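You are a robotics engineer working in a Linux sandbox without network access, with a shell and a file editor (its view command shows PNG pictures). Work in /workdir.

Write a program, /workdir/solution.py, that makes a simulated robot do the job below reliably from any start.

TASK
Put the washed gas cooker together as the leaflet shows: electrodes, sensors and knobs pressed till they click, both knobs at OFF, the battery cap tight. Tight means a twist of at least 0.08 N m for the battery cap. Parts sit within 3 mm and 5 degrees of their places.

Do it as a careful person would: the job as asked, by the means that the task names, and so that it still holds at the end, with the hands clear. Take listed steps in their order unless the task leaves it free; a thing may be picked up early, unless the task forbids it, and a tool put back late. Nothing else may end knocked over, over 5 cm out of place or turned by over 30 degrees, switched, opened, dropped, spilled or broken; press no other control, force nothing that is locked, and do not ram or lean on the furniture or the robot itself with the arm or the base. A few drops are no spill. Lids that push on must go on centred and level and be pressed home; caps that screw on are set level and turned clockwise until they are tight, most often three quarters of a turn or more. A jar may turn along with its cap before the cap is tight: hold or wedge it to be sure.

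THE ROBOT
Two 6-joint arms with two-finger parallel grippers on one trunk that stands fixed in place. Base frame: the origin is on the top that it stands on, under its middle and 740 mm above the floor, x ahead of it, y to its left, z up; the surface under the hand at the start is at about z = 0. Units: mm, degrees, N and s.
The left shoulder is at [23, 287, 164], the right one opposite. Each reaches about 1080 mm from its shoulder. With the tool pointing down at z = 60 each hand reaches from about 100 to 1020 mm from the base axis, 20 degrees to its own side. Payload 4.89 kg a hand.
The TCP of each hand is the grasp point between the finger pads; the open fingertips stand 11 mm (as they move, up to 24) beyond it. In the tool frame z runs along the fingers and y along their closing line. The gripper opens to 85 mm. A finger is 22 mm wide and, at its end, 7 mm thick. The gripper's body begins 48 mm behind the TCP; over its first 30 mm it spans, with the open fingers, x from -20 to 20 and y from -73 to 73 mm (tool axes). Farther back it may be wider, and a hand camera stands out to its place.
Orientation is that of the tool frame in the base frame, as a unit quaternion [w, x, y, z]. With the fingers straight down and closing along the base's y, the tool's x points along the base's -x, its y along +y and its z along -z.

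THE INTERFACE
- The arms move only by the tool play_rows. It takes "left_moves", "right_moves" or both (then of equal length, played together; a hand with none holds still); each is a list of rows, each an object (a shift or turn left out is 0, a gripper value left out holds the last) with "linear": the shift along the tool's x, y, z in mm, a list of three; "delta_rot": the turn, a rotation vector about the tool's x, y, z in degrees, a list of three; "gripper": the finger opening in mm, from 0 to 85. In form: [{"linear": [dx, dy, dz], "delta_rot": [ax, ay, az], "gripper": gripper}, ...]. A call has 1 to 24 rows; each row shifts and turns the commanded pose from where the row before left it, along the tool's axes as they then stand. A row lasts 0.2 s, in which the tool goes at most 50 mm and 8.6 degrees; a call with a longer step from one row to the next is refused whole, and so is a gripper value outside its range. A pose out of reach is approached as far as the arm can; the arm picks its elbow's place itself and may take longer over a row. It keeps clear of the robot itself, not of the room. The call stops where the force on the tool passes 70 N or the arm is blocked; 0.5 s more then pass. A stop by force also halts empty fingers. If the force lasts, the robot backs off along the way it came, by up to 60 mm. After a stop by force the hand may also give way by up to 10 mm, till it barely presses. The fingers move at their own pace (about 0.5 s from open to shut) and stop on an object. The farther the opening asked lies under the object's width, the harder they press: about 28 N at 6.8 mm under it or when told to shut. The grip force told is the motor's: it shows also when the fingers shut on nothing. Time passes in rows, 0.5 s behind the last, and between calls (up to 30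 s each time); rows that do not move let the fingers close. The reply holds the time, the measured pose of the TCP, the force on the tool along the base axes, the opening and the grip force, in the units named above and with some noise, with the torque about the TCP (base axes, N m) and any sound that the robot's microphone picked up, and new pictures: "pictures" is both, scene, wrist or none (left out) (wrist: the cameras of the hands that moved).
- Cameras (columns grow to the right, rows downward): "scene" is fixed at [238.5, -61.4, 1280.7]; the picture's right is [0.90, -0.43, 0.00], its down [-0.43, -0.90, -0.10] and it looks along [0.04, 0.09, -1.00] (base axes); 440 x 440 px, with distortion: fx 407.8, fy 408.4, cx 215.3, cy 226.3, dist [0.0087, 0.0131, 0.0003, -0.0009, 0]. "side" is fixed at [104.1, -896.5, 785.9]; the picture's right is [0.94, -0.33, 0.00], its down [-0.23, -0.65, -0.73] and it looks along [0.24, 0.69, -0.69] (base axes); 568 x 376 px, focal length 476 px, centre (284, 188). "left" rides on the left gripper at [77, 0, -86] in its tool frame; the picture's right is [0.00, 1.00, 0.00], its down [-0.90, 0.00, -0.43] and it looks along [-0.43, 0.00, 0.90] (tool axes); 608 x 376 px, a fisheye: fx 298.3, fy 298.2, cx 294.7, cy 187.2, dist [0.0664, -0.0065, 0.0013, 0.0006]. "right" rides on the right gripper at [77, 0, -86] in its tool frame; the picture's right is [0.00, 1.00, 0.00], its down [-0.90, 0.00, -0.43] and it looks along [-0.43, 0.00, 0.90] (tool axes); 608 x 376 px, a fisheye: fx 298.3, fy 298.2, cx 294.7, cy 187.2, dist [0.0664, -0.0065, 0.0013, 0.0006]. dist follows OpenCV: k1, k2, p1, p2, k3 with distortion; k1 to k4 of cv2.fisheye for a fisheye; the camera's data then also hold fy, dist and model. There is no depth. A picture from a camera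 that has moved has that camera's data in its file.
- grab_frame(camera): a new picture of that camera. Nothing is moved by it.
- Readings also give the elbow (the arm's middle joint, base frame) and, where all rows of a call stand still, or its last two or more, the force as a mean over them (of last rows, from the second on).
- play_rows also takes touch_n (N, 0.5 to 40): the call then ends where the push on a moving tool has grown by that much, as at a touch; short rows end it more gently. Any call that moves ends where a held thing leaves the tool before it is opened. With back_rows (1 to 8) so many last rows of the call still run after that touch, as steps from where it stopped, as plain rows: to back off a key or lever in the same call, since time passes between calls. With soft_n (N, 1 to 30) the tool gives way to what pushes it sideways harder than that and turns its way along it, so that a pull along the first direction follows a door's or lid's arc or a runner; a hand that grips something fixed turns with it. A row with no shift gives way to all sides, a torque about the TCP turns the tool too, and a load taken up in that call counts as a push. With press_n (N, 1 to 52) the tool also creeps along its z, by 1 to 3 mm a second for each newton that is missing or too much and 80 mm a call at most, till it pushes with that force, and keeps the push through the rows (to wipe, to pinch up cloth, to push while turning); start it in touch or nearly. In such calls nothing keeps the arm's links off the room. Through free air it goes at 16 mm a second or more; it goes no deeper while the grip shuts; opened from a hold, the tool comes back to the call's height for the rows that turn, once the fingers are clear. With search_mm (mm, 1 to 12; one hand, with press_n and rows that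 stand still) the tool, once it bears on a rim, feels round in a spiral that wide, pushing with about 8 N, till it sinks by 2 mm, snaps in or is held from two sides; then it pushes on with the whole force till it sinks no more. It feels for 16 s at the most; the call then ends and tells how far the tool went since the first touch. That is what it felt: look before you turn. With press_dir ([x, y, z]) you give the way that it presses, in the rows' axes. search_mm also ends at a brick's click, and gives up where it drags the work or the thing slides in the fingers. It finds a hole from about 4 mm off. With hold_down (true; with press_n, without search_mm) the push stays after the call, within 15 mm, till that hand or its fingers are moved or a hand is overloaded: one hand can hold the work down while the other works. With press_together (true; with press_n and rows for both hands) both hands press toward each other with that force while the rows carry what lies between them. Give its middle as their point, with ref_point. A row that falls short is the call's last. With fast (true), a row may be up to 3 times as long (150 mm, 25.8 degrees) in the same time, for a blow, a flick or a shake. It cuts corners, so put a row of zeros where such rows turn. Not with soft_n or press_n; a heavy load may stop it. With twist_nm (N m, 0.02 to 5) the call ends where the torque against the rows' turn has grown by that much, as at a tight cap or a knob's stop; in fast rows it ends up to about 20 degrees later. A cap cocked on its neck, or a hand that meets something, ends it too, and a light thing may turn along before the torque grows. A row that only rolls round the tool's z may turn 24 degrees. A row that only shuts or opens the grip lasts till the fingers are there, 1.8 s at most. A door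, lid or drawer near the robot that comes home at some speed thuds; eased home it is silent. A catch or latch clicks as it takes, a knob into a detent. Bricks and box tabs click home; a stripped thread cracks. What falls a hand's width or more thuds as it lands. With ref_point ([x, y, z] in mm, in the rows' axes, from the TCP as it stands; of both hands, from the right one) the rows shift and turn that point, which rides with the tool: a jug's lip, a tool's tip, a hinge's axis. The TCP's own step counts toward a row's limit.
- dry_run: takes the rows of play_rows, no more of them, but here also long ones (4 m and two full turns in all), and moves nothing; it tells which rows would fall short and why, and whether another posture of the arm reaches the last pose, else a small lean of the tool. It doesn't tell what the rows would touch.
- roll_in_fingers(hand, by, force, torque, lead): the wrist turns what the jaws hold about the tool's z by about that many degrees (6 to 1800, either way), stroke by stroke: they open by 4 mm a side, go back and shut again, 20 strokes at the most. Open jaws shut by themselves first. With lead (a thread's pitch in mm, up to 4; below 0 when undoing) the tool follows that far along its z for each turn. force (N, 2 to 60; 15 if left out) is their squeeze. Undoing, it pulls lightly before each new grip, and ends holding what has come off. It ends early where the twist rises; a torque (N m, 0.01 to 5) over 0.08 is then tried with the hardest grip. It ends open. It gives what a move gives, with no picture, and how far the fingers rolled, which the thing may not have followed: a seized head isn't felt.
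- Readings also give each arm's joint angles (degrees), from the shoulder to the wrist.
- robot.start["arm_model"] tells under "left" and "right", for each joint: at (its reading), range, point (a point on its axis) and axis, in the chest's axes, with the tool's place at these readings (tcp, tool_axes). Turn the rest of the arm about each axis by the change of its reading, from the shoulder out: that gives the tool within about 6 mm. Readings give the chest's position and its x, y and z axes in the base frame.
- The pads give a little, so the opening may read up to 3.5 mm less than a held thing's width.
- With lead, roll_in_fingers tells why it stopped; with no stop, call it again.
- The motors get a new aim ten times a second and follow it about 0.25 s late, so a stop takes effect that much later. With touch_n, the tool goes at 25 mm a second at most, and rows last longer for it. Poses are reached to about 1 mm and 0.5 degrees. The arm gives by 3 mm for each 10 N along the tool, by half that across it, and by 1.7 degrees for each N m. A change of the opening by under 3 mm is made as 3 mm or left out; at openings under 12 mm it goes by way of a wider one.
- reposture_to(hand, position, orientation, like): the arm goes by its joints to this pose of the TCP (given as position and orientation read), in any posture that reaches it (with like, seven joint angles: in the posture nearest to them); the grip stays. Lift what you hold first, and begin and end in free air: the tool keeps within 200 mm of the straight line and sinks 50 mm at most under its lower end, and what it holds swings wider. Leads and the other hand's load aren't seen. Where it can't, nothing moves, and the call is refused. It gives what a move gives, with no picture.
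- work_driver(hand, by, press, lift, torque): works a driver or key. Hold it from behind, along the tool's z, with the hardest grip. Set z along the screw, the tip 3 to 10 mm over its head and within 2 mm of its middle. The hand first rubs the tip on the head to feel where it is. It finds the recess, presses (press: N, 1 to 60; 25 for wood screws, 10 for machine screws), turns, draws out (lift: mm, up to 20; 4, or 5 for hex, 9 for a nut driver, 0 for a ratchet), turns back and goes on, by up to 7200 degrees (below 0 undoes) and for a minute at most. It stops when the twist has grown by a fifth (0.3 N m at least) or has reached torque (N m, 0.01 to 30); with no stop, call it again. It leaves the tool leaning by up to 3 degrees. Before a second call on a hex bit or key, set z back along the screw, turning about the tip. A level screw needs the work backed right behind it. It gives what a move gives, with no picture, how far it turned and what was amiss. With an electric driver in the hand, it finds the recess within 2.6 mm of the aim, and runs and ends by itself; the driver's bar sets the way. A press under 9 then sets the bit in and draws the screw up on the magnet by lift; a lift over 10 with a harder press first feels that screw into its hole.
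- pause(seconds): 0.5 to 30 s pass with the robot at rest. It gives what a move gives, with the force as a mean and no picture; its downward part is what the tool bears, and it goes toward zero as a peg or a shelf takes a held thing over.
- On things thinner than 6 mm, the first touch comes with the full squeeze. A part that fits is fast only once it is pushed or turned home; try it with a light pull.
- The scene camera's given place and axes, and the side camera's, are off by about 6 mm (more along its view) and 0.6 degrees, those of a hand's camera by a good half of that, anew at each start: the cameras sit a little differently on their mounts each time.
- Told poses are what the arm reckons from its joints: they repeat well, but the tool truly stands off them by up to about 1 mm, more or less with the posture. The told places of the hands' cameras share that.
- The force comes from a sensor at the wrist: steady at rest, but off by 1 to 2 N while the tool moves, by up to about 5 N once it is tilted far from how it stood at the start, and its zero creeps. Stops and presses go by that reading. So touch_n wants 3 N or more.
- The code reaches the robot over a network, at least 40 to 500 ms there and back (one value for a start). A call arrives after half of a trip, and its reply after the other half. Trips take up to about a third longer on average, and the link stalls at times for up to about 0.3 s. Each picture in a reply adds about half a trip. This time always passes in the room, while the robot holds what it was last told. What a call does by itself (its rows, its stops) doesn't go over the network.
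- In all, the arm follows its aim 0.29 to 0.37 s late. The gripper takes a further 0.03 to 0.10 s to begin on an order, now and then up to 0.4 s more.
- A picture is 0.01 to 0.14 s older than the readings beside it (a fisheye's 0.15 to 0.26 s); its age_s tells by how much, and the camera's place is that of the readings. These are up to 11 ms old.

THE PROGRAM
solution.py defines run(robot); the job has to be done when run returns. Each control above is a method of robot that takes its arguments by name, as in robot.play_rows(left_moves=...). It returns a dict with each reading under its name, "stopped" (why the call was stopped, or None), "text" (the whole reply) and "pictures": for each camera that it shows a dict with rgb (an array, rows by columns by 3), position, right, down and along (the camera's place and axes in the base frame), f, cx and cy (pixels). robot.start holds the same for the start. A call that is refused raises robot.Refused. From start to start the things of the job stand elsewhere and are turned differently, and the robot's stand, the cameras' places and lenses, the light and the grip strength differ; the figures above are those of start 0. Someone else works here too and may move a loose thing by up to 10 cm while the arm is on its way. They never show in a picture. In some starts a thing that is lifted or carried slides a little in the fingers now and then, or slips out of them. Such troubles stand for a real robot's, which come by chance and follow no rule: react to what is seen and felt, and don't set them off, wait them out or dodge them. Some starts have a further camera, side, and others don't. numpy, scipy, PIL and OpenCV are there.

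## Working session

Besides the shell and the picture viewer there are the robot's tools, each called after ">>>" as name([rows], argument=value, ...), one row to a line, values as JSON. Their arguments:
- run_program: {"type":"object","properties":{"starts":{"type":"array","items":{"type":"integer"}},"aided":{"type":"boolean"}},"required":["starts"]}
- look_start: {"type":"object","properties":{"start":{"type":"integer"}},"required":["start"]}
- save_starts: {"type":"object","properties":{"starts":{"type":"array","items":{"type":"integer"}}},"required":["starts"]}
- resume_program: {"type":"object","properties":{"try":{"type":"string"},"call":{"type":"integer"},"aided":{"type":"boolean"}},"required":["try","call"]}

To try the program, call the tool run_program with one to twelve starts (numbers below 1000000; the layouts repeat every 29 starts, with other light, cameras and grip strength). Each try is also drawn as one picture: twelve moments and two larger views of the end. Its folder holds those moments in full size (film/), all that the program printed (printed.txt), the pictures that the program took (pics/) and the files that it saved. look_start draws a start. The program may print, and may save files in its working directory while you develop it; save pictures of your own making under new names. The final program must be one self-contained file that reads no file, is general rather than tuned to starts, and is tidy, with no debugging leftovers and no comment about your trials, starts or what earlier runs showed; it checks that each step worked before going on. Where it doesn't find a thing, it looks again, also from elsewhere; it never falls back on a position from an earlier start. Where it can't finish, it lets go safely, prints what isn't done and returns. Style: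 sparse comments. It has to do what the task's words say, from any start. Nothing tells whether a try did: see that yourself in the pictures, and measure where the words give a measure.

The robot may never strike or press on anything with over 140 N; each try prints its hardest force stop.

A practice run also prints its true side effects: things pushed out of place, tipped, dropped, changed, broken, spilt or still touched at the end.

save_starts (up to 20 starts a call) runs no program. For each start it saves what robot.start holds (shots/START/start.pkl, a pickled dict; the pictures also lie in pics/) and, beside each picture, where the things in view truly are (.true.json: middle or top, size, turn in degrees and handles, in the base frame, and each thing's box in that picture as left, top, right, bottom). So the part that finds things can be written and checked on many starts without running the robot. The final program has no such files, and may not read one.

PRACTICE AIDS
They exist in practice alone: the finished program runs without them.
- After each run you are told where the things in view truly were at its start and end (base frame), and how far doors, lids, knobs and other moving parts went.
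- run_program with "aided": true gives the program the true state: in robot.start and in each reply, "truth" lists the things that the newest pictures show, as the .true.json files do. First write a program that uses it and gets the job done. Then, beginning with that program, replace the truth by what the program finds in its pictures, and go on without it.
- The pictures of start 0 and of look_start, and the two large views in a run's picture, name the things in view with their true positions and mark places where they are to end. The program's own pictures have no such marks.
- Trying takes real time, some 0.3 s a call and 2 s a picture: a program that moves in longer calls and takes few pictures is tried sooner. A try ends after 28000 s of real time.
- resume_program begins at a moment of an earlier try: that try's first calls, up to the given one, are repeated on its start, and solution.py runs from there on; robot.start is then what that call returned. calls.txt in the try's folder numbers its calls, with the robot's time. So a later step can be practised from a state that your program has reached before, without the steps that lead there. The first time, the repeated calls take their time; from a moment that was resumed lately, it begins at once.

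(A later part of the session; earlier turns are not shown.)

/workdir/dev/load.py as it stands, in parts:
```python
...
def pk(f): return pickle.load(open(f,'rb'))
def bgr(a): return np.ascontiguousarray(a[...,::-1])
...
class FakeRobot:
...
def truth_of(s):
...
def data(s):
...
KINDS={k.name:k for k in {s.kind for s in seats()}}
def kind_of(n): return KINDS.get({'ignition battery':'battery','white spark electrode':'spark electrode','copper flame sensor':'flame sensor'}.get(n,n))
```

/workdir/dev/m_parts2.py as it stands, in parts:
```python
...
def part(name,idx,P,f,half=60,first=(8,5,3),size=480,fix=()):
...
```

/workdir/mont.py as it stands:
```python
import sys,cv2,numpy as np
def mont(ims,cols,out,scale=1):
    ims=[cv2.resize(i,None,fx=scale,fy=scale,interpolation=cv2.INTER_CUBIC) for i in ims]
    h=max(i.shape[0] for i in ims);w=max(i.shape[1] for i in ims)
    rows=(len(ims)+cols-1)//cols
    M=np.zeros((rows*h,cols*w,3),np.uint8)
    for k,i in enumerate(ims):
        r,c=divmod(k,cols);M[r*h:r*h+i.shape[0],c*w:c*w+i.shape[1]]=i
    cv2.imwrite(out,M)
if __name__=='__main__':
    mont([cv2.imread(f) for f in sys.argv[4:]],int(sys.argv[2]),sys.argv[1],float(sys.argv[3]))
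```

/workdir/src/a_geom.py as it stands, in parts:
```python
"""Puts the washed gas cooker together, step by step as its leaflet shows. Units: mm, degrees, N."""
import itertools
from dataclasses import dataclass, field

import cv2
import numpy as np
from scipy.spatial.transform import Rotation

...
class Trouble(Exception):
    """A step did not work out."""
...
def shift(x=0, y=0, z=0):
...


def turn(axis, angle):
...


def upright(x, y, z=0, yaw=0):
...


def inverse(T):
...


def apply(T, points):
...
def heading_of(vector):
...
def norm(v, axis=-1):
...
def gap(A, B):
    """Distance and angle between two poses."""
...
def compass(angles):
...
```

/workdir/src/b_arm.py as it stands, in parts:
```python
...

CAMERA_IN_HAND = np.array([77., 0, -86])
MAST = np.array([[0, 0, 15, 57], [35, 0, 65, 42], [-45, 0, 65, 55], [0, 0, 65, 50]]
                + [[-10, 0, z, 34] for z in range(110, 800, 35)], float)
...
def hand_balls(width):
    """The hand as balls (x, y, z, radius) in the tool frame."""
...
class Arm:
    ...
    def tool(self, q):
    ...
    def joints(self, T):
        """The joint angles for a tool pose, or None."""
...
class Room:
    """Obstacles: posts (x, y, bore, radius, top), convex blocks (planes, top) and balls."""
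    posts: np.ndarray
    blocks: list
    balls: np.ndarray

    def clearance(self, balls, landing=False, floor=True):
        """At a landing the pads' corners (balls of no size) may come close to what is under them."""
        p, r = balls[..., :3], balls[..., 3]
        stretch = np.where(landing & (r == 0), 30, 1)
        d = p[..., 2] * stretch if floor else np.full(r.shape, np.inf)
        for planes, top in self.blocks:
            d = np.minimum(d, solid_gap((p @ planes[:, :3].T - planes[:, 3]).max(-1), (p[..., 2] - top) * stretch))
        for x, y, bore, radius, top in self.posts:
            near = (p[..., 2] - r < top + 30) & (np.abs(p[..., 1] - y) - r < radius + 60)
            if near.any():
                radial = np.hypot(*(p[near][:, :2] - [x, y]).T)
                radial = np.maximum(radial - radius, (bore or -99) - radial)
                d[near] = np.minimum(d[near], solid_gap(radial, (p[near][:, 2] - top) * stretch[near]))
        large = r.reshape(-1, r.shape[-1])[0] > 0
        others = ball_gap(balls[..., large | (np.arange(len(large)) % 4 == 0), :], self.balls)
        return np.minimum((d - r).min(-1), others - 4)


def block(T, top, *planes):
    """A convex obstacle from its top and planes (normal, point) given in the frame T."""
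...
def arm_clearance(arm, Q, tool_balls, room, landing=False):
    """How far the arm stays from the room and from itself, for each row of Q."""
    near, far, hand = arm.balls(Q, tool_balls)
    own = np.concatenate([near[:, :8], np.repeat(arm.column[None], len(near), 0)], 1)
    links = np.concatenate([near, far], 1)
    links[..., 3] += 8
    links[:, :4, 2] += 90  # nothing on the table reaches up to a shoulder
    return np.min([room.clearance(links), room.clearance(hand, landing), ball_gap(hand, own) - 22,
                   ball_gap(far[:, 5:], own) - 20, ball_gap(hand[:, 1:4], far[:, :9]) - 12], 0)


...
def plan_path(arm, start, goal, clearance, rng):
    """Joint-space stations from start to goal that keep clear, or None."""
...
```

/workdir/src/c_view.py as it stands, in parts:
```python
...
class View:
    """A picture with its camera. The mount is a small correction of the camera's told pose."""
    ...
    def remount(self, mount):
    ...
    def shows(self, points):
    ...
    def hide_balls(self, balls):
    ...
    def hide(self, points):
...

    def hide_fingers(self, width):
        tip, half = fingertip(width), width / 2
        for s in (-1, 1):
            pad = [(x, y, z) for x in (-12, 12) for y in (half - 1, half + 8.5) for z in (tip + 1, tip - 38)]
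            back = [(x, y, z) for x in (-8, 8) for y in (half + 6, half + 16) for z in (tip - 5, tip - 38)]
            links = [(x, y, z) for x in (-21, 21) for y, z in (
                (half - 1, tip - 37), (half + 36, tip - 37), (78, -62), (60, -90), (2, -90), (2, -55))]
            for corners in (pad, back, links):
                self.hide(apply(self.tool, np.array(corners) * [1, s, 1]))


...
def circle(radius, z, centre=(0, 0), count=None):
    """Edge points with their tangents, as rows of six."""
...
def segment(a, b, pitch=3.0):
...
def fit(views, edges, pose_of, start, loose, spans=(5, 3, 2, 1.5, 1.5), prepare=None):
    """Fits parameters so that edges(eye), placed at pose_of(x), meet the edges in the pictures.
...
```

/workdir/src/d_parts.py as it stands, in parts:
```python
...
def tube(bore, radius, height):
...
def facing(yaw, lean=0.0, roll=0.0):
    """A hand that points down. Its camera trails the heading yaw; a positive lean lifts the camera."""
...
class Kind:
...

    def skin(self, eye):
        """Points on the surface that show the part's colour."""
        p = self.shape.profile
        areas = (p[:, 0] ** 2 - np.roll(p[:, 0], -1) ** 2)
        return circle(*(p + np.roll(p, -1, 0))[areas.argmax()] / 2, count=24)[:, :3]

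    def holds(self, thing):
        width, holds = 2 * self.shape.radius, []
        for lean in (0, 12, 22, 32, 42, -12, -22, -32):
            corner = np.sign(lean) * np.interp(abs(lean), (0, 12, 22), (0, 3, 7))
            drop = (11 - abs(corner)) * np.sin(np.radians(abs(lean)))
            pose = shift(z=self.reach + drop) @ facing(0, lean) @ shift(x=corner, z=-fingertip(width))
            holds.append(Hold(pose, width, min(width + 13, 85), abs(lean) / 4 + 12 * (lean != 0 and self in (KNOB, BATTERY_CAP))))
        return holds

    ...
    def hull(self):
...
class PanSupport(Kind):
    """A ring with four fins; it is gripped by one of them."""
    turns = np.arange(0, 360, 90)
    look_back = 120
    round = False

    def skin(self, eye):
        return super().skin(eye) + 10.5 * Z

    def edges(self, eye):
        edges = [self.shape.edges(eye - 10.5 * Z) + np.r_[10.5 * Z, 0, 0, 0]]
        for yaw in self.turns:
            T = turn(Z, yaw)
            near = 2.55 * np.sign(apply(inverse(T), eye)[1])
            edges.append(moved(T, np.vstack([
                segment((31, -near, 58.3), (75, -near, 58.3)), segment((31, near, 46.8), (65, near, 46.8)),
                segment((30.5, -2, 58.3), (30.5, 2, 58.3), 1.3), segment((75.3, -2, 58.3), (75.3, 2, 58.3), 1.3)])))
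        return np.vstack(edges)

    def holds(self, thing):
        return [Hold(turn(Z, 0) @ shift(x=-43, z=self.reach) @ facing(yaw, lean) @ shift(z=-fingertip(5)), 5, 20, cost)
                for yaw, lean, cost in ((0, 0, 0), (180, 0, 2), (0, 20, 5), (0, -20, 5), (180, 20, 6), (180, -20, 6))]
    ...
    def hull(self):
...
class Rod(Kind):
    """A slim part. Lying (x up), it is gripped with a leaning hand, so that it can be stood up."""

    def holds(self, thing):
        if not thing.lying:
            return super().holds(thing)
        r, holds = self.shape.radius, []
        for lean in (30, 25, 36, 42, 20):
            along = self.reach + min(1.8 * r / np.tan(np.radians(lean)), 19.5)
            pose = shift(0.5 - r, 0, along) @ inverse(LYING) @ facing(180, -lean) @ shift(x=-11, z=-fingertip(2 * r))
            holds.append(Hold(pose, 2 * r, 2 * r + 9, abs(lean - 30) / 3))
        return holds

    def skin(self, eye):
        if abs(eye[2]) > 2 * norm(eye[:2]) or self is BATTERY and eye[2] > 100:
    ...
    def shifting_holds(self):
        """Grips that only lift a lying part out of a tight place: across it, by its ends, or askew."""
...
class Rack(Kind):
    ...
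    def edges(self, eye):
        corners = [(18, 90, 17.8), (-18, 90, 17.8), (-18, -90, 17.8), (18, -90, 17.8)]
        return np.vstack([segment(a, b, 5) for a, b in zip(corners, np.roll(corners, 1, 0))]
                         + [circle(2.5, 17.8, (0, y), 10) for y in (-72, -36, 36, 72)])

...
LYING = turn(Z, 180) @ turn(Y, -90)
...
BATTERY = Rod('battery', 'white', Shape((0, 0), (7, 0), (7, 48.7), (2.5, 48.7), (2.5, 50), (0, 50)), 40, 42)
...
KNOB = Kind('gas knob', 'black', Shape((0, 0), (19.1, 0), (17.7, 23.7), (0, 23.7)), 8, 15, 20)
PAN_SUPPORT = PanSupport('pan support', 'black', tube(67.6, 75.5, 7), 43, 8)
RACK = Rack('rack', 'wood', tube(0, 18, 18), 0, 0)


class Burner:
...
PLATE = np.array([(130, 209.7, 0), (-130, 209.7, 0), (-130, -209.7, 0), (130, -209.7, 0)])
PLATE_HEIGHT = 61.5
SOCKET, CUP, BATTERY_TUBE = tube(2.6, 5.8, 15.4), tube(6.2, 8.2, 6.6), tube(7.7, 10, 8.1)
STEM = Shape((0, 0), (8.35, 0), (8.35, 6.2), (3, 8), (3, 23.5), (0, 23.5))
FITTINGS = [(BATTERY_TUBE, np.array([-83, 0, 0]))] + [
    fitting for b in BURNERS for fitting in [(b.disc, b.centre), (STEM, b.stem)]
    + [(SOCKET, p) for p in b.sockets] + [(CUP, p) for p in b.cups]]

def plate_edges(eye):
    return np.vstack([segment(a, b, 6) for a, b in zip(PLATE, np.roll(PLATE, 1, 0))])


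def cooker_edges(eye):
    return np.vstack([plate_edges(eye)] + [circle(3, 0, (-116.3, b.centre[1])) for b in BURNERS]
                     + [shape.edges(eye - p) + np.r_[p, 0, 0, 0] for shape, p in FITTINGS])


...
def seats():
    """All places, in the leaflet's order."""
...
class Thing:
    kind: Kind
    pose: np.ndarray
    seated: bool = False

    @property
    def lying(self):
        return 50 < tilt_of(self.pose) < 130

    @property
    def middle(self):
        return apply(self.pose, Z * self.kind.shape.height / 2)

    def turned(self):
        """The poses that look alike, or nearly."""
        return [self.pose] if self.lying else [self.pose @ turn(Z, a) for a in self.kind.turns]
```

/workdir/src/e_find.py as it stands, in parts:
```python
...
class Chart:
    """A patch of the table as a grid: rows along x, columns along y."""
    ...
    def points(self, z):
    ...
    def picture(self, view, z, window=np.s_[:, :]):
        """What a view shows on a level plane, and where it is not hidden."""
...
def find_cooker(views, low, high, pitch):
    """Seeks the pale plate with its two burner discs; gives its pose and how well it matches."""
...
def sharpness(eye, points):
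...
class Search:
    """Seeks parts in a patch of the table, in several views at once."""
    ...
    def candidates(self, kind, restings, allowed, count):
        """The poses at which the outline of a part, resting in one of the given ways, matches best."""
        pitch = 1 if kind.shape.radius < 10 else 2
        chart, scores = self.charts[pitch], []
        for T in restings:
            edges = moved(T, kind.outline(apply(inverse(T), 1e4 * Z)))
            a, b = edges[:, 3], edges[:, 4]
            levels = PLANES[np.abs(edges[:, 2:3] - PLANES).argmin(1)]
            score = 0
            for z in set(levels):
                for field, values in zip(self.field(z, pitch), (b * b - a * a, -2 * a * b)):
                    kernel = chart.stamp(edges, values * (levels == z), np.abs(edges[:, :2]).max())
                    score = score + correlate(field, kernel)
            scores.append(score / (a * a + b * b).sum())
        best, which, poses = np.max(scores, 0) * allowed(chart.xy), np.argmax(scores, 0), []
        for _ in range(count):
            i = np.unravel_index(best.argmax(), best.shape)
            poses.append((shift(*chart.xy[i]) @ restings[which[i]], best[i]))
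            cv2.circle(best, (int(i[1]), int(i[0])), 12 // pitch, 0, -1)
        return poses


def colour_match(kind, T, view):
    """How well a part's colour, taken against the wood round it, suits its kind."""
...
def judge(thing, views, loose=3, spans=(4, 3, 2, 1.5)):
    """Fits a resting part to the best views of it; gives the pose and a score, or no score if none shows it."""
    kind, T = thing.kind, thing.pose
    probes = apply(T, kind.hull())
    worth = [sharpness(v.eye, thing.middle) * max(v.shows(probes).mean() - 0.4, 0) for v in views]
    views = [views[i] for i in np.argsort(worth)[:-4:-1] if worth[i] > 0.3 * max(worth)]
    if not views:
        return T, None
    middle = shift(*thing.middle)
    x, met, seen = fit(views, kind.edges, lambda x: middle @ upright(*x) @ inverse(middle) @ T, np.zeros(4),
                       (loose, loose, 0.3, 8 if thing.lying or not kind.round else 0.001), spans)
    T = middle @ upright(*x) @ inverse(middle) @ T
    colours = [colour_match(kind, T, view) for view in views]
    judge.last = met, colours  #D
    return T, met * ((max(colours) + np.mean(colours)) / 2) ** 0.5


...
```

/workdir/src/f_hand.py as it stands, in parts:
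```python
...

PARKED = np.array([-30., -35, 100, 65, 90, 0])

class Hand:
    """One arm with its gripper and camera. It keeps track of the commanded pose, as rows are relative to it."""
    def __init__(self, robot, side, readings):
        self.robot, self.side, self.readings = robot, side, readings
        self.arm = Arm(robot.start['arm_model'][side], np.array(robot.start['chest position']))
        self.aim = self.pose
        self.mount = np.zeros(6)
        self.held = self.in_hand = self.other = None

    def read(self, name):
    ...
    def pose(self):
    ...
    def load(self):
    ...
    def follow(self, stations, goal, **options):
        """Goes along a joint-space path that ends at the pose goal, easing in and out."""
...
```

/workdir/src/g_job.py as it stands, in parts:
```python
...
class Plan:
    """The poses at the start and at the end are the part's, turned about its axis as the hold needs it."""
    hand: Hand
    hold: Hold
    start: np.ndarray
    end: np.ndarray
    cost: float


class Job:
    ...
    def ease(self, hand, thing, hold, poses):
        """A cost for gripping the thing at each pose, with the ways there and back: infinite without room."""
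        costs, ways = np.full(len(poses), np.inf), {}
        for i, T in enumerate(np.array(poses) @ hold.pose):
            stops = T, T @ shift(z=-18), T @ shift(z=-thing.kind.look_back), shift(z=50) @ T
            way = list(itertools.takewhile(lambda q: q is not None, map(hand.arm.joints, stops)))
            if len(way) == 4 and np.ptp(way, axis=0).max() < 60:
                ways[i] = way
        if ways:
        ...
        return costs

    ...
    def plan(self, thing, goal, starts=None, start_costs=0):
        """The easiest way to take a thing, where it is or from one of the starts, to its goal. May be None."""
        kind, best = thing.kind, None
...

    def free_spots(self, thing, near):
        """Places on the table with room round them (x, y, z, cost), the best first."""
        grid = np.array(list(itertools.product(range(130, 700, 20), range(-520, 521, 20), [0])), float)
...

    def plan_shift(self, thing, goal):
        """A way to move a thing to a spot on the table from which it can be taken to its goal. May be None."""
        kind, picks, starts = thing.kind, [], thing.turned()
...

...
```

View /tmp/a.png

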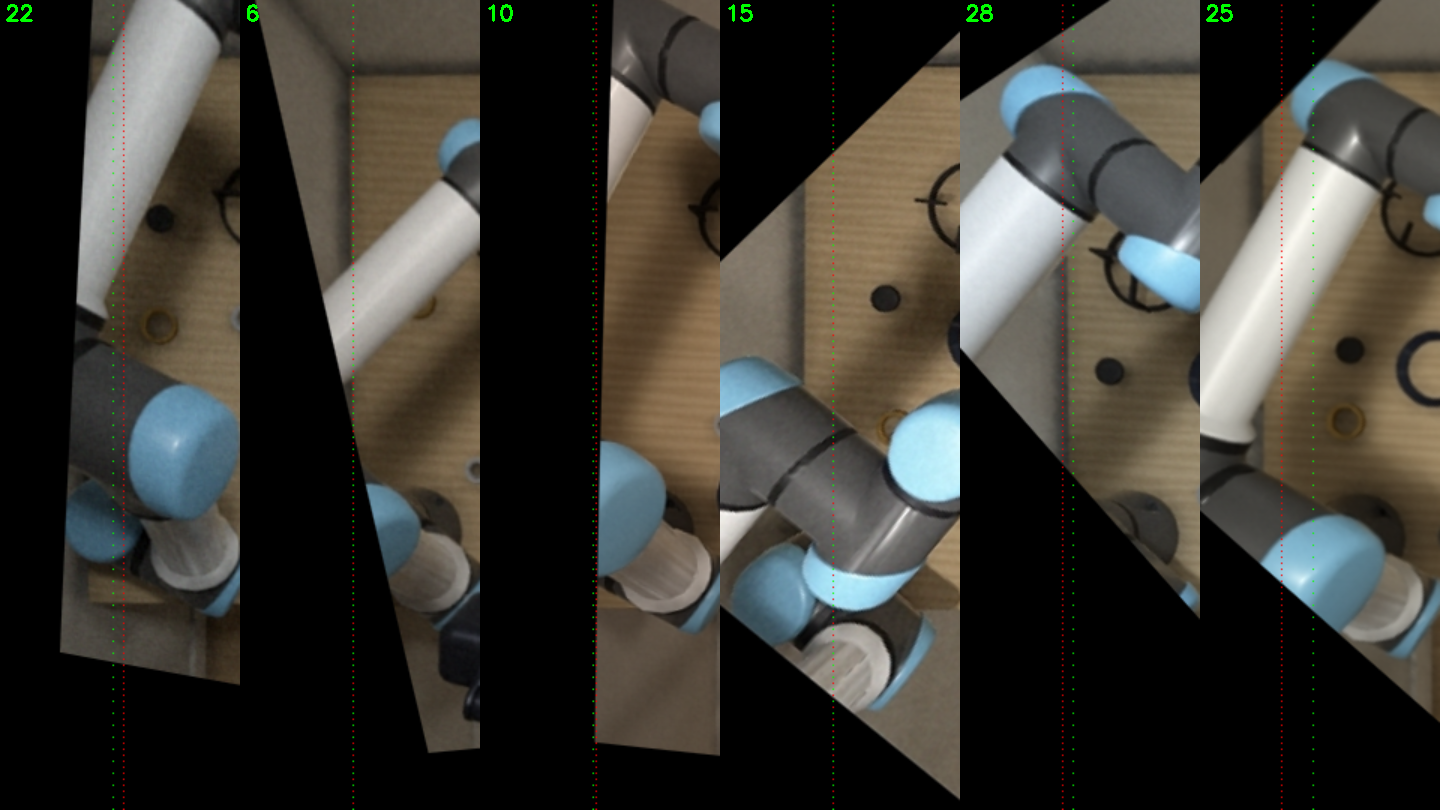

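```bash
cd /workdir && mkdir -p old && cp -r src old/src_v1 && git init -q . 2>/dev/null; printf 'runs\ndata\nshots\npics\nv\nstart0\n__pycache__\n*.pkl\n' > .gitignore; rm src/g_job.py
cat > src/g_bench.py <<'E'


# ---------------------------------------------------------------- the table and getting about on it

class Bench:
    """What is known of the table, and the arms that move over it."""

    def __init__(self, robot):
        readings = dict(robot.start)
        self.robot = robot
        self.hands = left, right = [Hand(robot, side, readings) for side in ('left', 'right')]
        left.other, right.other = right, left
        self.cooker = None
        self.things = []
        self.seats = seats()
        self.span = [-565, 610]
        self.rng = np.random.default_rng(0)

    @property
    def loose(self):
        return [t for t in self.things if not t.seated and all(t is not hand.held for hand in self.hands)]

    @property
    def ready_hands(self):
        return [hand for hand in self.hands if hand.calibrated]

    def missing(self):
        kinds = [RACK] + [seat.kind for seat in self.seats]
        for thing in self.things:
            kinds.remove(thing.kind)
        return kinds

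    def add(self, thing):
        """The hands keep to the stretch of the table that the parts take up; beyond it are wall and clutter."""
        self.things.append(thing)
        y, reach = thing.middle[1] - self.cooker[1, 3], thing.kind.shape.radius + 12
        self.span = [min(self.span[0], y - reach), max(self.span[1], y + reach)]

    def move_cooker(self, C):
        self.cooker = C
        for seat in self.seats:
            if seat.thing:
                seat.thing.pose = C @ seat.pose

    def room(self, hand, without=None, other_parked=False, floor=0):
        C, (x, y, top) = self.cooker, self.cooker[:3, 3]
        posts = [post for shape, p in FITTINGS for post in shape.posts(apply(C, p))]
        posts += [post for t in self.things if t is not without for post in t.kind.posts(t.pose)]
        blocks = [block(C, top, (X, PLATE[0]), (Y, PLATE[0]), (-X, PLATE[2]), (-Y, PLATE[2])),
                  block(C, 300, ((-0.75, 0, 0.66), (165, 0, -61)), (Y, 230 * Y), (-Y, -230 * Y)),
                  block(shift(x + 385), 2000, (-X, 0 * X)),
                  block(shift(y=max(y + self.span[1], 512)), 2000, (-Y, 0 * Y)),
                  block(shift(y=y + self.span[0]), 140, (Y, 0 * Y), (-X, 200 * X))]
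        other = hand.other.balls(PARKED if other_parked else None)
        return Room(np.array(posts), blocks, np.vstack([other + [0, 0, 0, 22], MAST]), floor)

    def reachable(self, hand, poses):
        """The poses that an open hand can take with room to spare, and their joint angles."""
        pairs = [(T, q) for T, q in zip(poses, map(hand.arm.joints, poses)) if q is not None]
        if not pairs:
            return []
        room = self.room(hand, other_parked=True)
        clear = arm_clearance(hand.arm, np.array([q for _, q in pairs]), hand_balls(85), room)
        return list(itertools.compress(pairs, clear > 20))

    def travel(self, hand, goal, grip=None, look=False):
        """Goes to a pose by a way that keeps well above the table."""
        q, room = hand.arm.joints(goal), self.room(hand, hand.held, floor=40)
        balls = np.vstack([hand_balls(max(hand.width, grip or 0)), hand.load])
        stations = None if q is None else plan_path(
            hand.arm, hand.joints, q, lambda Q: arm_clearance(hand.arm, Q, balls, room), self.rng)
        if stations is None:
            raise Trouble(f'the {hand.side} arm finds no way')
        reply = hand.follow(stations, goal, grip=grip, **(dict(rest=2, pictures='wrist') if look else {}))
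        if gap(goal, hand.pose)[0] > 6:
            raise Trouble(f'the {hand.side} arm was stopped on its way')
        return hand.view(reply) if look else None

    def park(self, hand):
        if not hand.parked:
            self.travel(hand, hand.arm.tool(PARKED))
E
cat > src/h_scout.py <<'E'


# ---------------------------------------------------------------- looking round

class Scout:
    """Finds the cooker and the parts with the hands' cameras."""
    FOUND = 0.3

    def __init__(self, bench):
        self.bench = bench

    def get_bearings(self):
        bench, start = self.bench, self.bench.robot.start
        views = [hand.view(start) for hand in bench.hands]
        for name in {'scene', 'side'} & set(start['pictures']):
            views.append(View(start['pictures'][name]))
            views[-1].hide_balls(np.vstack([hand.balls() for hand in bench.hands] + [MAST]))
        bench.cooker, _ = find_cooker(views, (300, -600), (620, 700), 4)
        cells, views = self.table_cells(), []
        wanted = np.ones(len(cells))
        for hand, least in zip(self.nearest_first(bench.hands, bench.cooker[:3, 3]), (18, 5)):
            bench.park(hand.other)
            self.calibrate(hand) or self.calibrate(hand, 30)
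            if hand.calibrated:
                views += self.look_over(hand, cells, wanted, 225, least)
        if not bench.ready_hands:
            raise Trouble('the cooker is not to be seen')
        self.identify(views, cells)
        if bench.missing():
            self.search()

    @staticmethod
    def nearest_first(hands, point):
        return sorted(hands, key=lambda hand: norm(hand.arm.base - point))

    def calibrate(self, hand, twist=0):
        """Looks at the cooker from three sides to learn both its place and how the camera sits on the hand."""
        bench, views = self.bench, []
        middle = bench.cooker[:3, 3]
        toward = compass(heading_of(hand.arm.base - middle))
        for yaw in np.array([90, 0, -90]) + twist:
            poses = bench.reachable(hand, [shift(*(middle + toward * d)[:2], 225) @ facing(yaw + t)
                                           for d in range(20, 270, 60) for t in (0, 20, -20)])
            if poses:
                with suppress(Trouble):
                    views.append(bench.travel(hand, poses[0][0], 85, look=True))
        if len(views) < 3:
            return False

        def prepare(x):
            for view in views:
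                view.remount(x[4:])

        C, _ = find_cooker(views, middle[:2] - 110, middle[:2] + 110, 2)
        x, met, seen = fit(views, cooker_edges, lambda x: C @ upright(*x[:4]), np.zeros(10),
                           (5, 5, 0.4, 2, 3, 3, 4, 0.4, 0.4, 0.4), (10, 8, 6, 4, 3, 2, 2, 1.5), prepare)
        print('calibrated', hand.side, np.round((C @ upright(*x[:4]))[:3, 3], 1), np.round(x[4:], 2), round(met, 2), round(seen, 2))  #D
        if met > 0.45:
            bench.move_cooker(C @ upright(*x[:4]))
            hand.mount, hand.calibrated = x[4:], True
        return met > 0.45

    def table_cells(self):
        bench = self.bench
        cells = Chart((10, -600), (780, 601), 25).points(5).reshape(-1, 3) + bench.cooker[1, 3] * Y
        local = apply(inverse(bench.cooker), cells)
        free = (np.abs(local[:, 1]) > 220) | (local[:, 0] < -140)
        for x, y, radius in [(*hand.arm.base[:2], 85) for hand in bench.hands] + [(0, 0, 75)]:
            free &= norm(cells[:, :2] - [x, y]) > radius
        return cells[free]

    def look_over(self, hand, cells, wanted, height, least):
        """Takes pictures as long as one shows enough of the cells that are still wanted."""
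        bench, views = self.bench, []
        low, high = cells.min(0) - bench.rng.uniform(0, 80, 3), cells.max(0) + 80
        options = bench.reachable(hand, [
            shift(x, y, height) @ facing(yaw) for x in np.arange(low[0], high[0], 80)
            for y in np.arange(low[1], high[1], 80) for yaw in range(0, 360, 45)])
        if not options or wanted.sum() < least:
            return views
        blank = View(bench.robot.start['pictures'][hand.side], tool=hand.first_pose)
        blank.hide_fingers(85)
        covers = np.array([sharpness(blank.eye, spots).clip(0, 1) * blank.shows(spots) for spots in (
            apply(blank.tool @ inverse(T), cells) for T, _ in options)])
        while True:
            gains = covers @ wanted / (1 + np.abs(np.array([q for _, q in options]) - hand.joints).max(1) / 300)
            i = gains.argmax()
            if gains[i] < least:
                return views
            covers[i] = 0
            with suppress(Trouble):
                bench.park(hand.other)
                view = bench.travel(hand, options[i][0], 85, look=True)
                views.append(view)
                wanted *= 1 - 0.9 * sharpness(view.eye, cells).clip(0, 1) * self.of_table(view).shows(cells)

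    def of_table(self, view):
        return view.without(apply(self.bench.cooker, BODY))

    def search(self, near=None, radius=150):
        """Looks afresh round a point, or over the whole table."""
        cells, views = self.table_cells(), []
        if near is not None:
            cells = cells[norm(cells[:, :2] - near[:2]) < radius]
        wanted = np.ones(len(cells))
        if len(cells):
            for hand in sorted(self.bench.ready_hands, key=lambda hand: hand.parked):
                views += self.look_over(hand, cells, wanted, *((200, 5) if near is None else (170, 2)))
            self.identify(views, cells)

    def vacant(self, xy):
        bench = self.bench
        local = apply(inverse(bench.cooker), np.dstack([xy, 0 * xy[..., 0]]))
        free = (np.abs(local[..., 1]) > PLATE[0, 1] + 2) | (local[..., 0] < -PLATE[0, 0] - 2)
        for x, y, bore, radius, _ in [post for t in bench.loose for post in t.kind.posts(t.pose)]:
            window = np.ix_(np.abs(xy[:, 0, 0] - x) < radius, np.abs(xy[0, :, 1] - y) < radius)
            away = norm(xy[window] - [x, y])
            free[window] &= (away > radius) | (away < bore)
        return free

    def perches(self, kind, views):
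        """Where a slim part may be if it is not on the table: in the rack, or lying on another part."""
        poses = []
        for host in self.bench.loose:
            if host.kind is RACK:
                holes = [(0, 0, 4)] if kind is BATTERY else [(0, y, 9) for y in RACK_HOLES]
                poses += [host.pose @ shift(*hole) for hole in holes]
            if kind is not BATTERY and not isinstance(host.kind, Rod) and host.kind.shape.bore < 30:
                corners = apply(host.pose, host.kind.hull())
                search = Search(views, corners.min(0)[:2] - 30, corners.max(0)[:2] + 30)
                restings = [shift(z=corners[:, 2].max()) @ T for T in kind.restings()]
                poses += search.candidates(kind, restings, lambda xy: host.kind.bears(host.pose, xy), 2)
        return poses

    def identify(self, views, cells):
        """Forgets the things that have left their places, and seeks all that are missing."""
        bench, views = self.bench, [self.of_table(view) for view in views]
        for thing in bench.loose:
            _, score = judge(thing, views)
            if score is not None and score < self.FOUND - 0.05:
                print('  gone', thing.kind.name, np.round(thing.middle), score)  #D
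                bench.things.remove(thing)
        search = Search(views, cells.min(0)[:2] - 40, cells.max(0)[:2] + 40)
        for slim in (False, True):
            wanted, sites = [k for k in bench.missing() if isinstance(k, Rod) == slim], []
            for kind in dict.fromkeys(wanted):
                poses = search.candidates(kind, kind.restings(), self.vacant, 10 if slim else 6)
                perches = self.perches(kind, views) if slim else []
                for T, trust in [(T, 1) for T in poses] + [(T, 0.8) for T in perches]:
                    self.note_site(sites, Thing(kind, T), views, trust)
            scores = np.array([[site.get(kind, (0,))[0] for site in sites] for kind in wanted], ndmin=2)
            for i, j in zip(*linear_sum_assignment(scores, maximize=True)):
                if scores[i, j] > 0:
                    bench.add(sites[j][wanted[i]][1])
                    print('  found', wanted[i].name, np.round(bench.things[-1].middle), round(heading_of(bench.things[-1].pose[:3, 2 * bench.things[-1].lying])), round(scores[i, j], 2))  #D
        print('  missing', [k.name for k in bench.missing()], len(views))  #D

    def note_site(self, sites, thing, views, trust):
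        """A site is a spot on the table with the score of each kind of part for being there."""
        thing.pose, score = judge(thing, views)
        score = trust * (score or 0)
        if score > self.FOUND and all(norm((t.middle - thing.middle)[:2]) > 9 or not isinstance(t.kind, Rod)
                                      for t in self.bench.loose):
            site = next((s for s in sites if any(norm((t.middle - thing.middle)[:2]) < 10 + t.kind.shape.radius / 3
                                                 for _, t in s.values())), None)
            if site is None:
                sites.append({thing.kind: (score, thing)})
            elif score > site.get(thing.kind, (0,))[0]:
                site[thing.kind] = score, thing
E
cat > src/i_plan.py <<'E'


# ---------------------------------------------------------------- choosing a grip

@dataclass
class Plan:
    """The poses at the start and at the end are the part's, turned about its axis as the hold needs it."""
    thing: Thing
    hand: Hand
    hold: Hold
    start: np.ndarray
    end: np.ndarray
    cost: float


class Planner:
    def __init__(self, bench):
        self.bench = bench

    def ease(self, hand, thing, hold, poses):
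        """A cost for gripping the thing at each pose, with the ways there and back: infinite without room."""
        costs, ways = np.full(len(poses), np.inf), {}
        for i, T in enumerate(np.array(poses) @ hold.pose):
            stops = T, T @ shift(z=-18), T @ shift(z=-thing.kind.look_back), shift(z=50) @ T
            way = list(itertools.takewhile(lambda q: q is not None, map(hand.arm.joints, stops)))
            if len(way) == 4 and np.ptp(way, axis=0).max() < 60:
                ways[i] = way
        if ways:
            Q, room = np.array(list(ways.values())), self.bench.room(hand, thing, other_parked=True)
            balls = np.vstack([hand_balls(hold.width), hand_balls(hold.opening)[4:]])
            clear = arm_clearance(hand.arm, Q.reshape(-1, 6), balls, room, landing=True).reshape(-1, 4).min(1)
            roll = np.abs(Q[:, 0, 5])
            strain = roll / 70 + np.maximum(roll - 155, 0) / 2 + np.abs(Q[:, 0, 1]) / 30
            costs[list(ways)] = np.where(clear > 0.8, 40 / np.clip(clear, 0.8, 14) + strain, np.inf)
        return costs

    def direct(self, thing, goal, starts=None, start_costs=0):
        """The easiest way to take a thing, where it is or from one of the starts, to its goal. May be None."""
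        kind, best = thing.kind, None
        starts = thing.turned() if starts is None else starts
        ends = [goal @ turn(Z, a) for a in kind.turns]
        for hold, hand in itertools.product(sorted(kind.holds(thing), key=lambda h: h.cost), self.bench.ready_hands):
            cost = hold.cost + 4 * (not hand.other.parked)
            if best and cost + 6 > best.cost:
                continue
            picks = self.ease(hand, thing, hold, starts) + start_costs
            if cost + picks.min() + 3 >= (best.cost if best else np.inf):
                continue
            places = self.ease(hand, thing, hold, ends)
            keyed = kind is KNOB and len(starts) == len(ends)
            i, j = [np.argmin(picks + places)] * 2 if keyed else (np.argmin(picks), np.argmin(places))
            cost += picks[i] + places[j]
            if cost < (best.cost if best else np.inf):
                best = Plan(thing, hand, hold, starts[i], ends[j], cost)
        return best

    def free_spots(self, thing, near):
        """Places on the table with room round them (x, y, z, cost), the best first."""
        bench = self.bench
        grid = np.array(list(itertools.product(range(130, 700, 20), range(-520, 521, 20), [0])), float)
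        grid[:, 1] += bench.cooker[1, 3]
        room = bench.room(bench.hands[0], thing, floor=-np.inf)
        room.balls = np.vstack([MAST] + [hand.arm.column + [0, 0, 0, 90] for hand in bench.hands])
        probes = np.column_stack([grid[:, :2], np.ones(len(grid)), 0 * grid[:, 0]])[:, None]
        room_left = room.clearance(probes, landing=True) - max(thing.kind.shape.radius, 17)
        costs, spots = norm(grid - near) / 60 + np.maximum(45 - room_left, 0) / 2, []
        for i in np.argsort(costs):
            if len(spots) < 18 and room_left[i] > 12 and all(norm(grid[i] - spot[:3]) > 70 for spot in spots):
                spots.append(np.r_[grid[i], costs[i]])
        return np.array(spots)

    def landings(self, plan, spots):
        """The poses in which the plan's hand can set its thing down on the spots, and their costs."""
        shape = plan.thing.kind.shape
        rest = shift(-shape.height / 2, 0, shape.radius) @ LYING if plan.thing.lying else shift()
        poses = np.array([upright(*spot[:3], yaw) @ rest for spot in spots for yaw in range(0, 360, 30)])
        costs = self.ease(plan.hand, plan.thing, plan.hold, poses) + np.repeat([spot[3] for spot in spots], 12)
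        return poses[costs < np.inf], costs[costs < np.inf]

    def by_way_of_table(self, thing, goal):
        """A way to move a thing to a spot on the table from which it can be taken to its goal. May be None."""
        kind, picks, starts = thing.kind, [], thing.turned()
        holds = kind.shifting_holds() if thing.lying else kind.holds(thing)
        for hold, hand in itertools.product(holds, self.bench.ready_hands):
            cost = hold.cost + 4 * (not hand.other.parked)
            if len(picks) < 3 or cost + 3 < picks[2].cost:
                costs = self.ease(hand, thing, hold, starts) + cost
                if costs.min() < np.inf:
                    picks.append(Plan(thing, hand, hold, starts[costs.argmin()], goal, costs.min()))
                    picks.sort(key=lambda p: p.cost)
        spots = self.free_spots(thing, (thing.middle + goal[:3, 3]) / 2)
        for plan, some in itertools.product(picks[:3], (spots[:6], spots[6:])):
            poses, costs = self.landings(plan, some)
            onward = len(poses) and self.direct(thing, goal, poses, costs)
            if onward:
                plan.end = onward.start
                return plan
        return None
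E
python3 - <<'E'
import re
def sub(f,a,b,n=1):
    s=open(f).read();assert a in s,(f,a);open(f,'w').write(s.replace(a,b,n))
sub('src/a_geom.py','import itertools\nfrom dataclasses import dataclass, field\n','import copy\nimport itertools\nfrom contextlib import suppress\nfrom dataclasses import dataclass\n')
sub('src/a_geom.py','from scipy.spatial','from scipy.optimize import linear_sum_assignment\nfrom scipy.spatial')
sub('src/b_arm.py','''    """Obstacles: posts (x, y, bore, radius, top), convex blocks (planes, top) and balls."""
    posts: np.ndarray
    blocks: list
    balls: np.ndarray

    def clearance(self, balls, landing=False, floor=True):''','''    """Obstacles: posts (x, y, bore, radius, top), convex blocks (planes, top), balls and a floor."""
    posts: np.ndarray
    blocks: list
    balls: np.ndarray
    floor: float

    def clearance(self, balls, landing=False):''')
sub('src/b_arm.py','d = p[..., 2] * stretch if floor else np.full(r.shape, np.inf)','d = (p[..., 2] - self.floor) * stretch')
sub('src/b_arm.py','    links[..., 3] += 8\n','    links[:, 2:, 3] += 8\n')
sub('src/b_arm.py','CAMERA_IN_HAND = np.array([77., 0, -86])\n','')
sub('src/c_view.py','''    def hide_fingers(self''','''    def without(self, points):
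        view = copy.copy(self)
        view.free = self.free.copy()
        view.hide(points)
        return view

    def hide_fingers(self''')
sub('src/f_hand.py','PARKED = np.array([-30., -35, 100, 65, 90, 0])','PARKED = np.array([-22., -22, 55, 33, 90, 0])')
sub('src/f_hand.py','''        self.aim = self.pose
        self.mount = np.zeros(6)
''','''        self.aim = self.first_pose = self.pose
        self.mount, self.calibrated = np.zeros(6), False
''')
sub('src/f_hand.py','''    @property
    def width(self):''','''    @property
    def parked(self):
        return np.abs(self.joints - PARKED).max() < 3

    @property
    def width(self):''')
sub('src/d_parts.py','''    def holds(self, thing):
        width, holds = 2''','''    def restings(self):
        return [shift()]

    def bears(self, T, xy):
        return norm(xy - T[:2, 3]) < self.shape.radius

    def holds(self, thing):
        width, holds = 2''')
sub('src/d_parts.py','''    def skin(self, eye):
        return super().skin(eye) + 10.5 * Z
''','''    def restings(self):
        return [turn(Z, yaw) for yaw in range(0, 90, 6)]

    def skin(self, eye):
        return super().skin(eye) + 10.5 * Z
''')
sub('src/d_parts.py','''it is gripped with a leaning hand, so that it can be stood up."""
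''','''it is gripped with a leaning hand, so that it can be stood up."""

    def restings(self):
        lying = shift(-self.shape.height / 2, 0, self.shape.radius) @ LYING
        return [turn(Z, yaw) @ lying for yaw in range(0, 360, 15)] + [shift()] * (self is BATTERY)
''')
sub('src/d_parts.py','''    round = False

    def skin(self, eye):
        return np.array([(x, y, 17.8)''','''    round = False

    def restings(self):
        return [turn(Z, yaw) for yaw in range(-90, 90, 3)]

    def bears(self, T, xy):
        return np.all(np.abs((xy - T[:2, 3]) @ T[:2, :2]) < (18, 90), -1)

    def skin(self, eye):
        return np.array([(x, y, 17.8)''')
sub('src/d_parts.py','for y in (-72, -36, 36, 72)])','for y in RACK_HOLES])')
sub('src/d_parts.py',"RACK = Rack('rack', 'wood', tube(0, 18, 18), 0, 0)\n","RACK = Rack('rack', 'wood', tube(0, 18, 18), 0, 0)\nRACK_HOLES = (-72, -36, 36, 72)\n")
sub('src/d_parts.py','''def plate_edges(eye):
    return np.vstack([segment(a, b, 6) for a, b in zip(PLATE, np.roll(PLATE, 1, 0))])


def cooker_edges(eye):
    return np.vstack([plate_edges(eye)] +''','''def cooker_edges(eye):
    return np.vstack([PLATE_RIM] +''')
sub('src/d_parts.py','PLATE_HEIGHT = 61.5\n','''PLATE_HEIGHT = 61.5
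PLATE_RIM = np.vstack([segment(a, b, 6) for a, b in zip(PLATE, np.roll(PLATE, 1, 0))])
BODY = np.vstack([PLATE_RIM[:, :3], PLATE_RIM[:, :3] - PLATE_HEIGHT * Z])
''')
sub('src/e_find.py','''            poses.append((shift(*chart.xy[i]) @ restings[which[i]], best[i]))
''','''            poses.append(shift(*chart.xy[i]) @ restings[which[i]])
''')
sub('src/e_find.py','''    middle = shift(*thing.middle)
    x, met, seen = fit(views, kind.edges, lambda x: middle @ upright(*x) @ inverse(middle) @ T, np.zeros(4),
                       (loose, loose, 0.3, 8 if thing.lying or not kind.round else 0.001), spans)
    T = middle @ upright(*x) @ inverse(middle) @ T
    colours = [colour_match(kind, T, view) for view in views]
    judge.last = met, colours  #D
    return T, met * ((max(colours) + np.mean(colours)) / 2) ** 0.5
''','''    middle, results = shift(*thing.middle), []
    for start in [T, T @ kind.reversal] if thing.lying else [T]:
        def pose_of(x):
            return middle @ upright(*x) @ inverse(middle) @ start

        x, met, _ = fit(views, kind.edges, pose_of, np.zeros(4),
                        (loose, loose, 0.3, 8 if thing.lying or not kind.round else 0.001), spans)
        colours = [colour_match(kind, pose_of(x), view) for view in views]
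        results.append((pose_of(x), met * ((max(colours) + np.mean(colours)) / 2) ** 0.5))
    judge.last = [r[1] for r in results]  #D
    return max(results, key=lambda result: result[1])
''')
sub('src/d_parts.py','''    def restings(self):
        lying =''','''    @property
    def reversal(self):
        """Turns a lying part end for end about the middle of its thick stretch."""
        thick = self.shape.profile[self.shape.profile[:, 0] == self.shape.radius, 1]
        return shift(z=thick.sum()) @ turn(X, 180)

    def restings(self):
        lying =''')
E
cat >> dev/load.py <<'E'
def mosaic(C,V,pitch=1.0,low=None,high=None,z=3):
    ch=Chart(low or (0,C[1,3]-620),high or (780,C[1,3]+620),pitch);best=np.zeros(ch.xy.shape[:2]);im=np.zeros(best.shape+(3,))
    for v in V:
        v=v.without(apply(C,BODY));rgb,free=ch.picture(v,z);q=free*1000./norm(ch.points(5)-v.eye);q[q<1000/520]=0
        m=q>best;im[m]=rgb[m];best[m]=q[m]
    return ch,bgr(im.astype(np.uint8))
def offline_bench(s,C):
    b=Bench(FakeRobot(pk(f'/workdir/shots/{s%29}/start.pkl')));b.cooker=C
    for h in b.hands: h.calibrated=True
    return b
E
cat > dev/t18.py <<'E'
exec(open('/workdir/dev/load.py').read())
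import time,io,contextlib
for s in map(int,sys.argv[1:]):
    C,V=data(s);t0=time.time();b=offline_bench(s,C);sc=Scout(b)
    buf=io.StringIO()
    with contextlib.redirect_stdout(buf): sc.identify(V,sc.table_cells())
    tr=truth_of(s);bad=[]
    for t in tr:
        k=kind_of(t['name'])
        if k and not any(th.kind is k and norm(th.middle[:2]-t['centre'][:2])<5 for th in b.things): bad.append((t['name'],t['centre']))
    print(s,round(time.time()-t0),'unmatched',bad)
    print('\n'.join(l for l in buf.getvalue().split('\n') if any(w in l for w in('sensor','electr','missing','battery ['))))
    pickle.dump([(t.kind.name,t.pose) for t in b.things],open(f'data/things{s}.pk','wb'))
E
(timeout 550 python3 dev/t18.py 0 1 2 3 4 5 6 7 > /tmp/o1 2>&1 &  timeout 550 python3 dev/t18.py 8 9 10 11 12 13 20 > /tmp/o2 2>&1; wait); cat /tmp/o1 /tmp/o2
```

```text
0 28 unmatched [('ignition battery', [244.0, 0.0, 29.0])]
  found flame sensor [ 290. -122.    4.] 92 0.64
  found flame sensor [275. -44.   4.] -73 0.52
  found spark electrode [259. 154.   4.] -46 0.63
  found spark electrode [286.  24.   4.] -70 0.62
  found battery [274.  16.   7.] 90 0.36
  missing [] 19
1 28 unmatched []
  found flame sensor [177.  -9.   5.] 48 0.79
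  found flame sensor [ 250. -123.    4.] -50 0.61
  found spark electrode [240. 145.   4.] 80 0.74
  found spark electrode [108.  57.   4.] -100 0.59
  found battery [139. -18.  25.] 0 0.72
  missing [] 23
2 29 unmatched []
  found flame sensor [216.  59.   4.] 87 0.7
  found flame sensor [142. 247.   4.] 173 0.6
  found spark electrode [181. 297.   5.] -101 0.68
  found spark electrode [209. 179.   4.] -136 0.61
  found battery [220. 318.  25.] 0 0.8
  missing [] 22
3 30 unmatched []
  found flame sensor [179.  19.   4.] 82 0.58
  found flame sensor [ 192. -177.    4.] 165 0.53
  found spark electrode [119.   8.   4.] -164 0.77
  found spark electrode [166.  71.   4.] 20 0.62
  found battery [176. 150.  25.] 0 0.65
  missing [] 25
4 29 unmatched []
  found flame sensor [ 226. -169.    4.] 161 0.67
  found flame sensor [127. -48.   4.] -39 0.7
  found spark electrode [186. -89.   4.] 74 0.68
  found spark electrode [212. 111.   4.] 32 0.68
  found battery [ 185. -148.   25.] 0 0.78
  missing [] 23
5 28 unmatched []
  found flame sensor [101. 143.   4.] 56 0.65
  found flame sensor [213. -74.   4.] 129 0.53
  found spark electrode [266. 173.   4.] 53 0.59
  found spark electrode [168. 110.   4.] -40 0.55
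  found battery [281.   4.  25.] 0 0.63
  missing [] 21
6 27 unmatched []
  found flame sensor [  96. -136.    4.] -34 0.49
  found flame sensor [ 149. -112.    4.] 108 0.59
  found spark electrode [109. -69.   4.] 117 0.55
  found spark electrode [194. -67.   4.] 120 0.67
  found battery [ 193. -147.   25.] 0 0.74
  missing [] 20
7 27 unmatched []
  found flame sensor [ 85. -48.   4.] -123 0.63
  found flame sensor [128.   6.   4.] 101 0.62
  found spark electrode [265. 145.   4.] 77 0.69
  found spark electrode [ 244. -119.    4.] 178 0.63
  found battery [279. -72.  25.] 0 0.72
  missing [] 22
8 29 unmatched []
  found flame sensor [202. -54.   4.] 159 0.58
  found flame sensor [177.  -9.   5.] 9 0.57
  found spark electrode [125. 123.  12.] -66 0.37
  found spark electrode [218. 234.   4.] 22 0.76
  found battery [258. -23.  25.] 0 0.83
  missing [] 21
9 27 unmatched []
  found flame sensor [167. 480.   4.] -89 0.61
  found flame sensor [587. 791.   4.] 92 0.34
  found spark electrode [166. 596.   4.] 173 0.56
  found spark electrode [176. 544.   4.] -103 0.58
  found battery [110. 581.  25.] 0 0.84
  missing [] 20
10 28 unmatched []
  found flame sensor [ 129. -176.    4.] -96 0.69
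  found flame sensor [ 267. -222.    4.] -64 0.69
  found spark electrode [177. -42.   4.] 86 0.6
  found spark electrode [196. -91.   4.] -84 0.57
  found battery [ 292. -133.   25.] 0 0.45
  missing [] 20
11 28 unmatched []
  found flame sensor [ 98. 145.   4.] -100 0.75
  found flame sensor [118. 166.   4.] 4 0.79
  found spark electrode [242. 332.   4.] -140 0.79
  found spark electrode [188. 234.   4.] 172 0.61
  found battery [285. 132.  25.] 0 0.81
  missing [] 22
12 29 unmatched []
  found flame sensor [111.  63.   4.] -64 0.71
  found flame sensor [287.  31.   4.] 89 0.66
  found spark electrode [152.  53.   4.] -61 0.68
  found spark electrode [109. -24.   4.] 165 0.6
  found battery [ 217. -134.   25.] 0 0.67
  missing [] 23
13 27 unmatched [('white spark electrode', [246.0, 265.0, 4.0])]
  found flame sensor [174. 142.   4.] -146 0.57
  found flame sensor [272.  34.   4.] -141 0.49
  found spark electrode [198. 240.   4.] 48 0.62
  found spark electrode [565. 477.   4.] 72 0.4
  found battery [149. 243.  25.] 0 0.76
  missing [] 21
20 24 unmatched []
  found flame sensor [173.  88.   4.] -66 0.67
  found flame sensor [192. 150.   4.] 41 0.49
  found spark electrode [154. 183.   4.] 79 0.69
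  found spark electrode [177. 289.  13.] 91 0.44
  found battery [272. 231.  29.] 1 0.39
  missing [] 15
```

```bash
cd /workdir && cat > dev/t19.py <<'E'
exec(open('/workdir/dev/load.py').read())
ims=[]
for s in map(int,sys.argv[1:]):
    C,V=data(s);ch,im=mosaic(C,V,0.7,(40,C[1,3]-220),(330,C[1,3]+220))
    for n,T in pk(f'data/things{s}.pk'):
        k=KINDS.get(n,RACK);p=(apply(T,Z*k.shape.height/2)[:2]-ch.xy[0,0])/ch.pitch
        cv2.circle(im,(int(p[1]),int(p[0])),2,(0,255,0),-1)
    im=np.ascontiguousarray(im[::-1,::-1][:414,:628]);cv2.putText(im,str(s),(5,20),0,.7,(0,255,0),2);ims.append(im)
while len(ims)%2: ims.append(ims[0]*0)
cv2.imwrite('/tmp/a.png',np.vstack([np.hstack(ims[i:i+2]) for i in range(0,len(ims),2)]))
E
rm -f /tmp/a.png; python3 dev/t19.py 0 9 13 8 20 10
```

```text
(no output)
```

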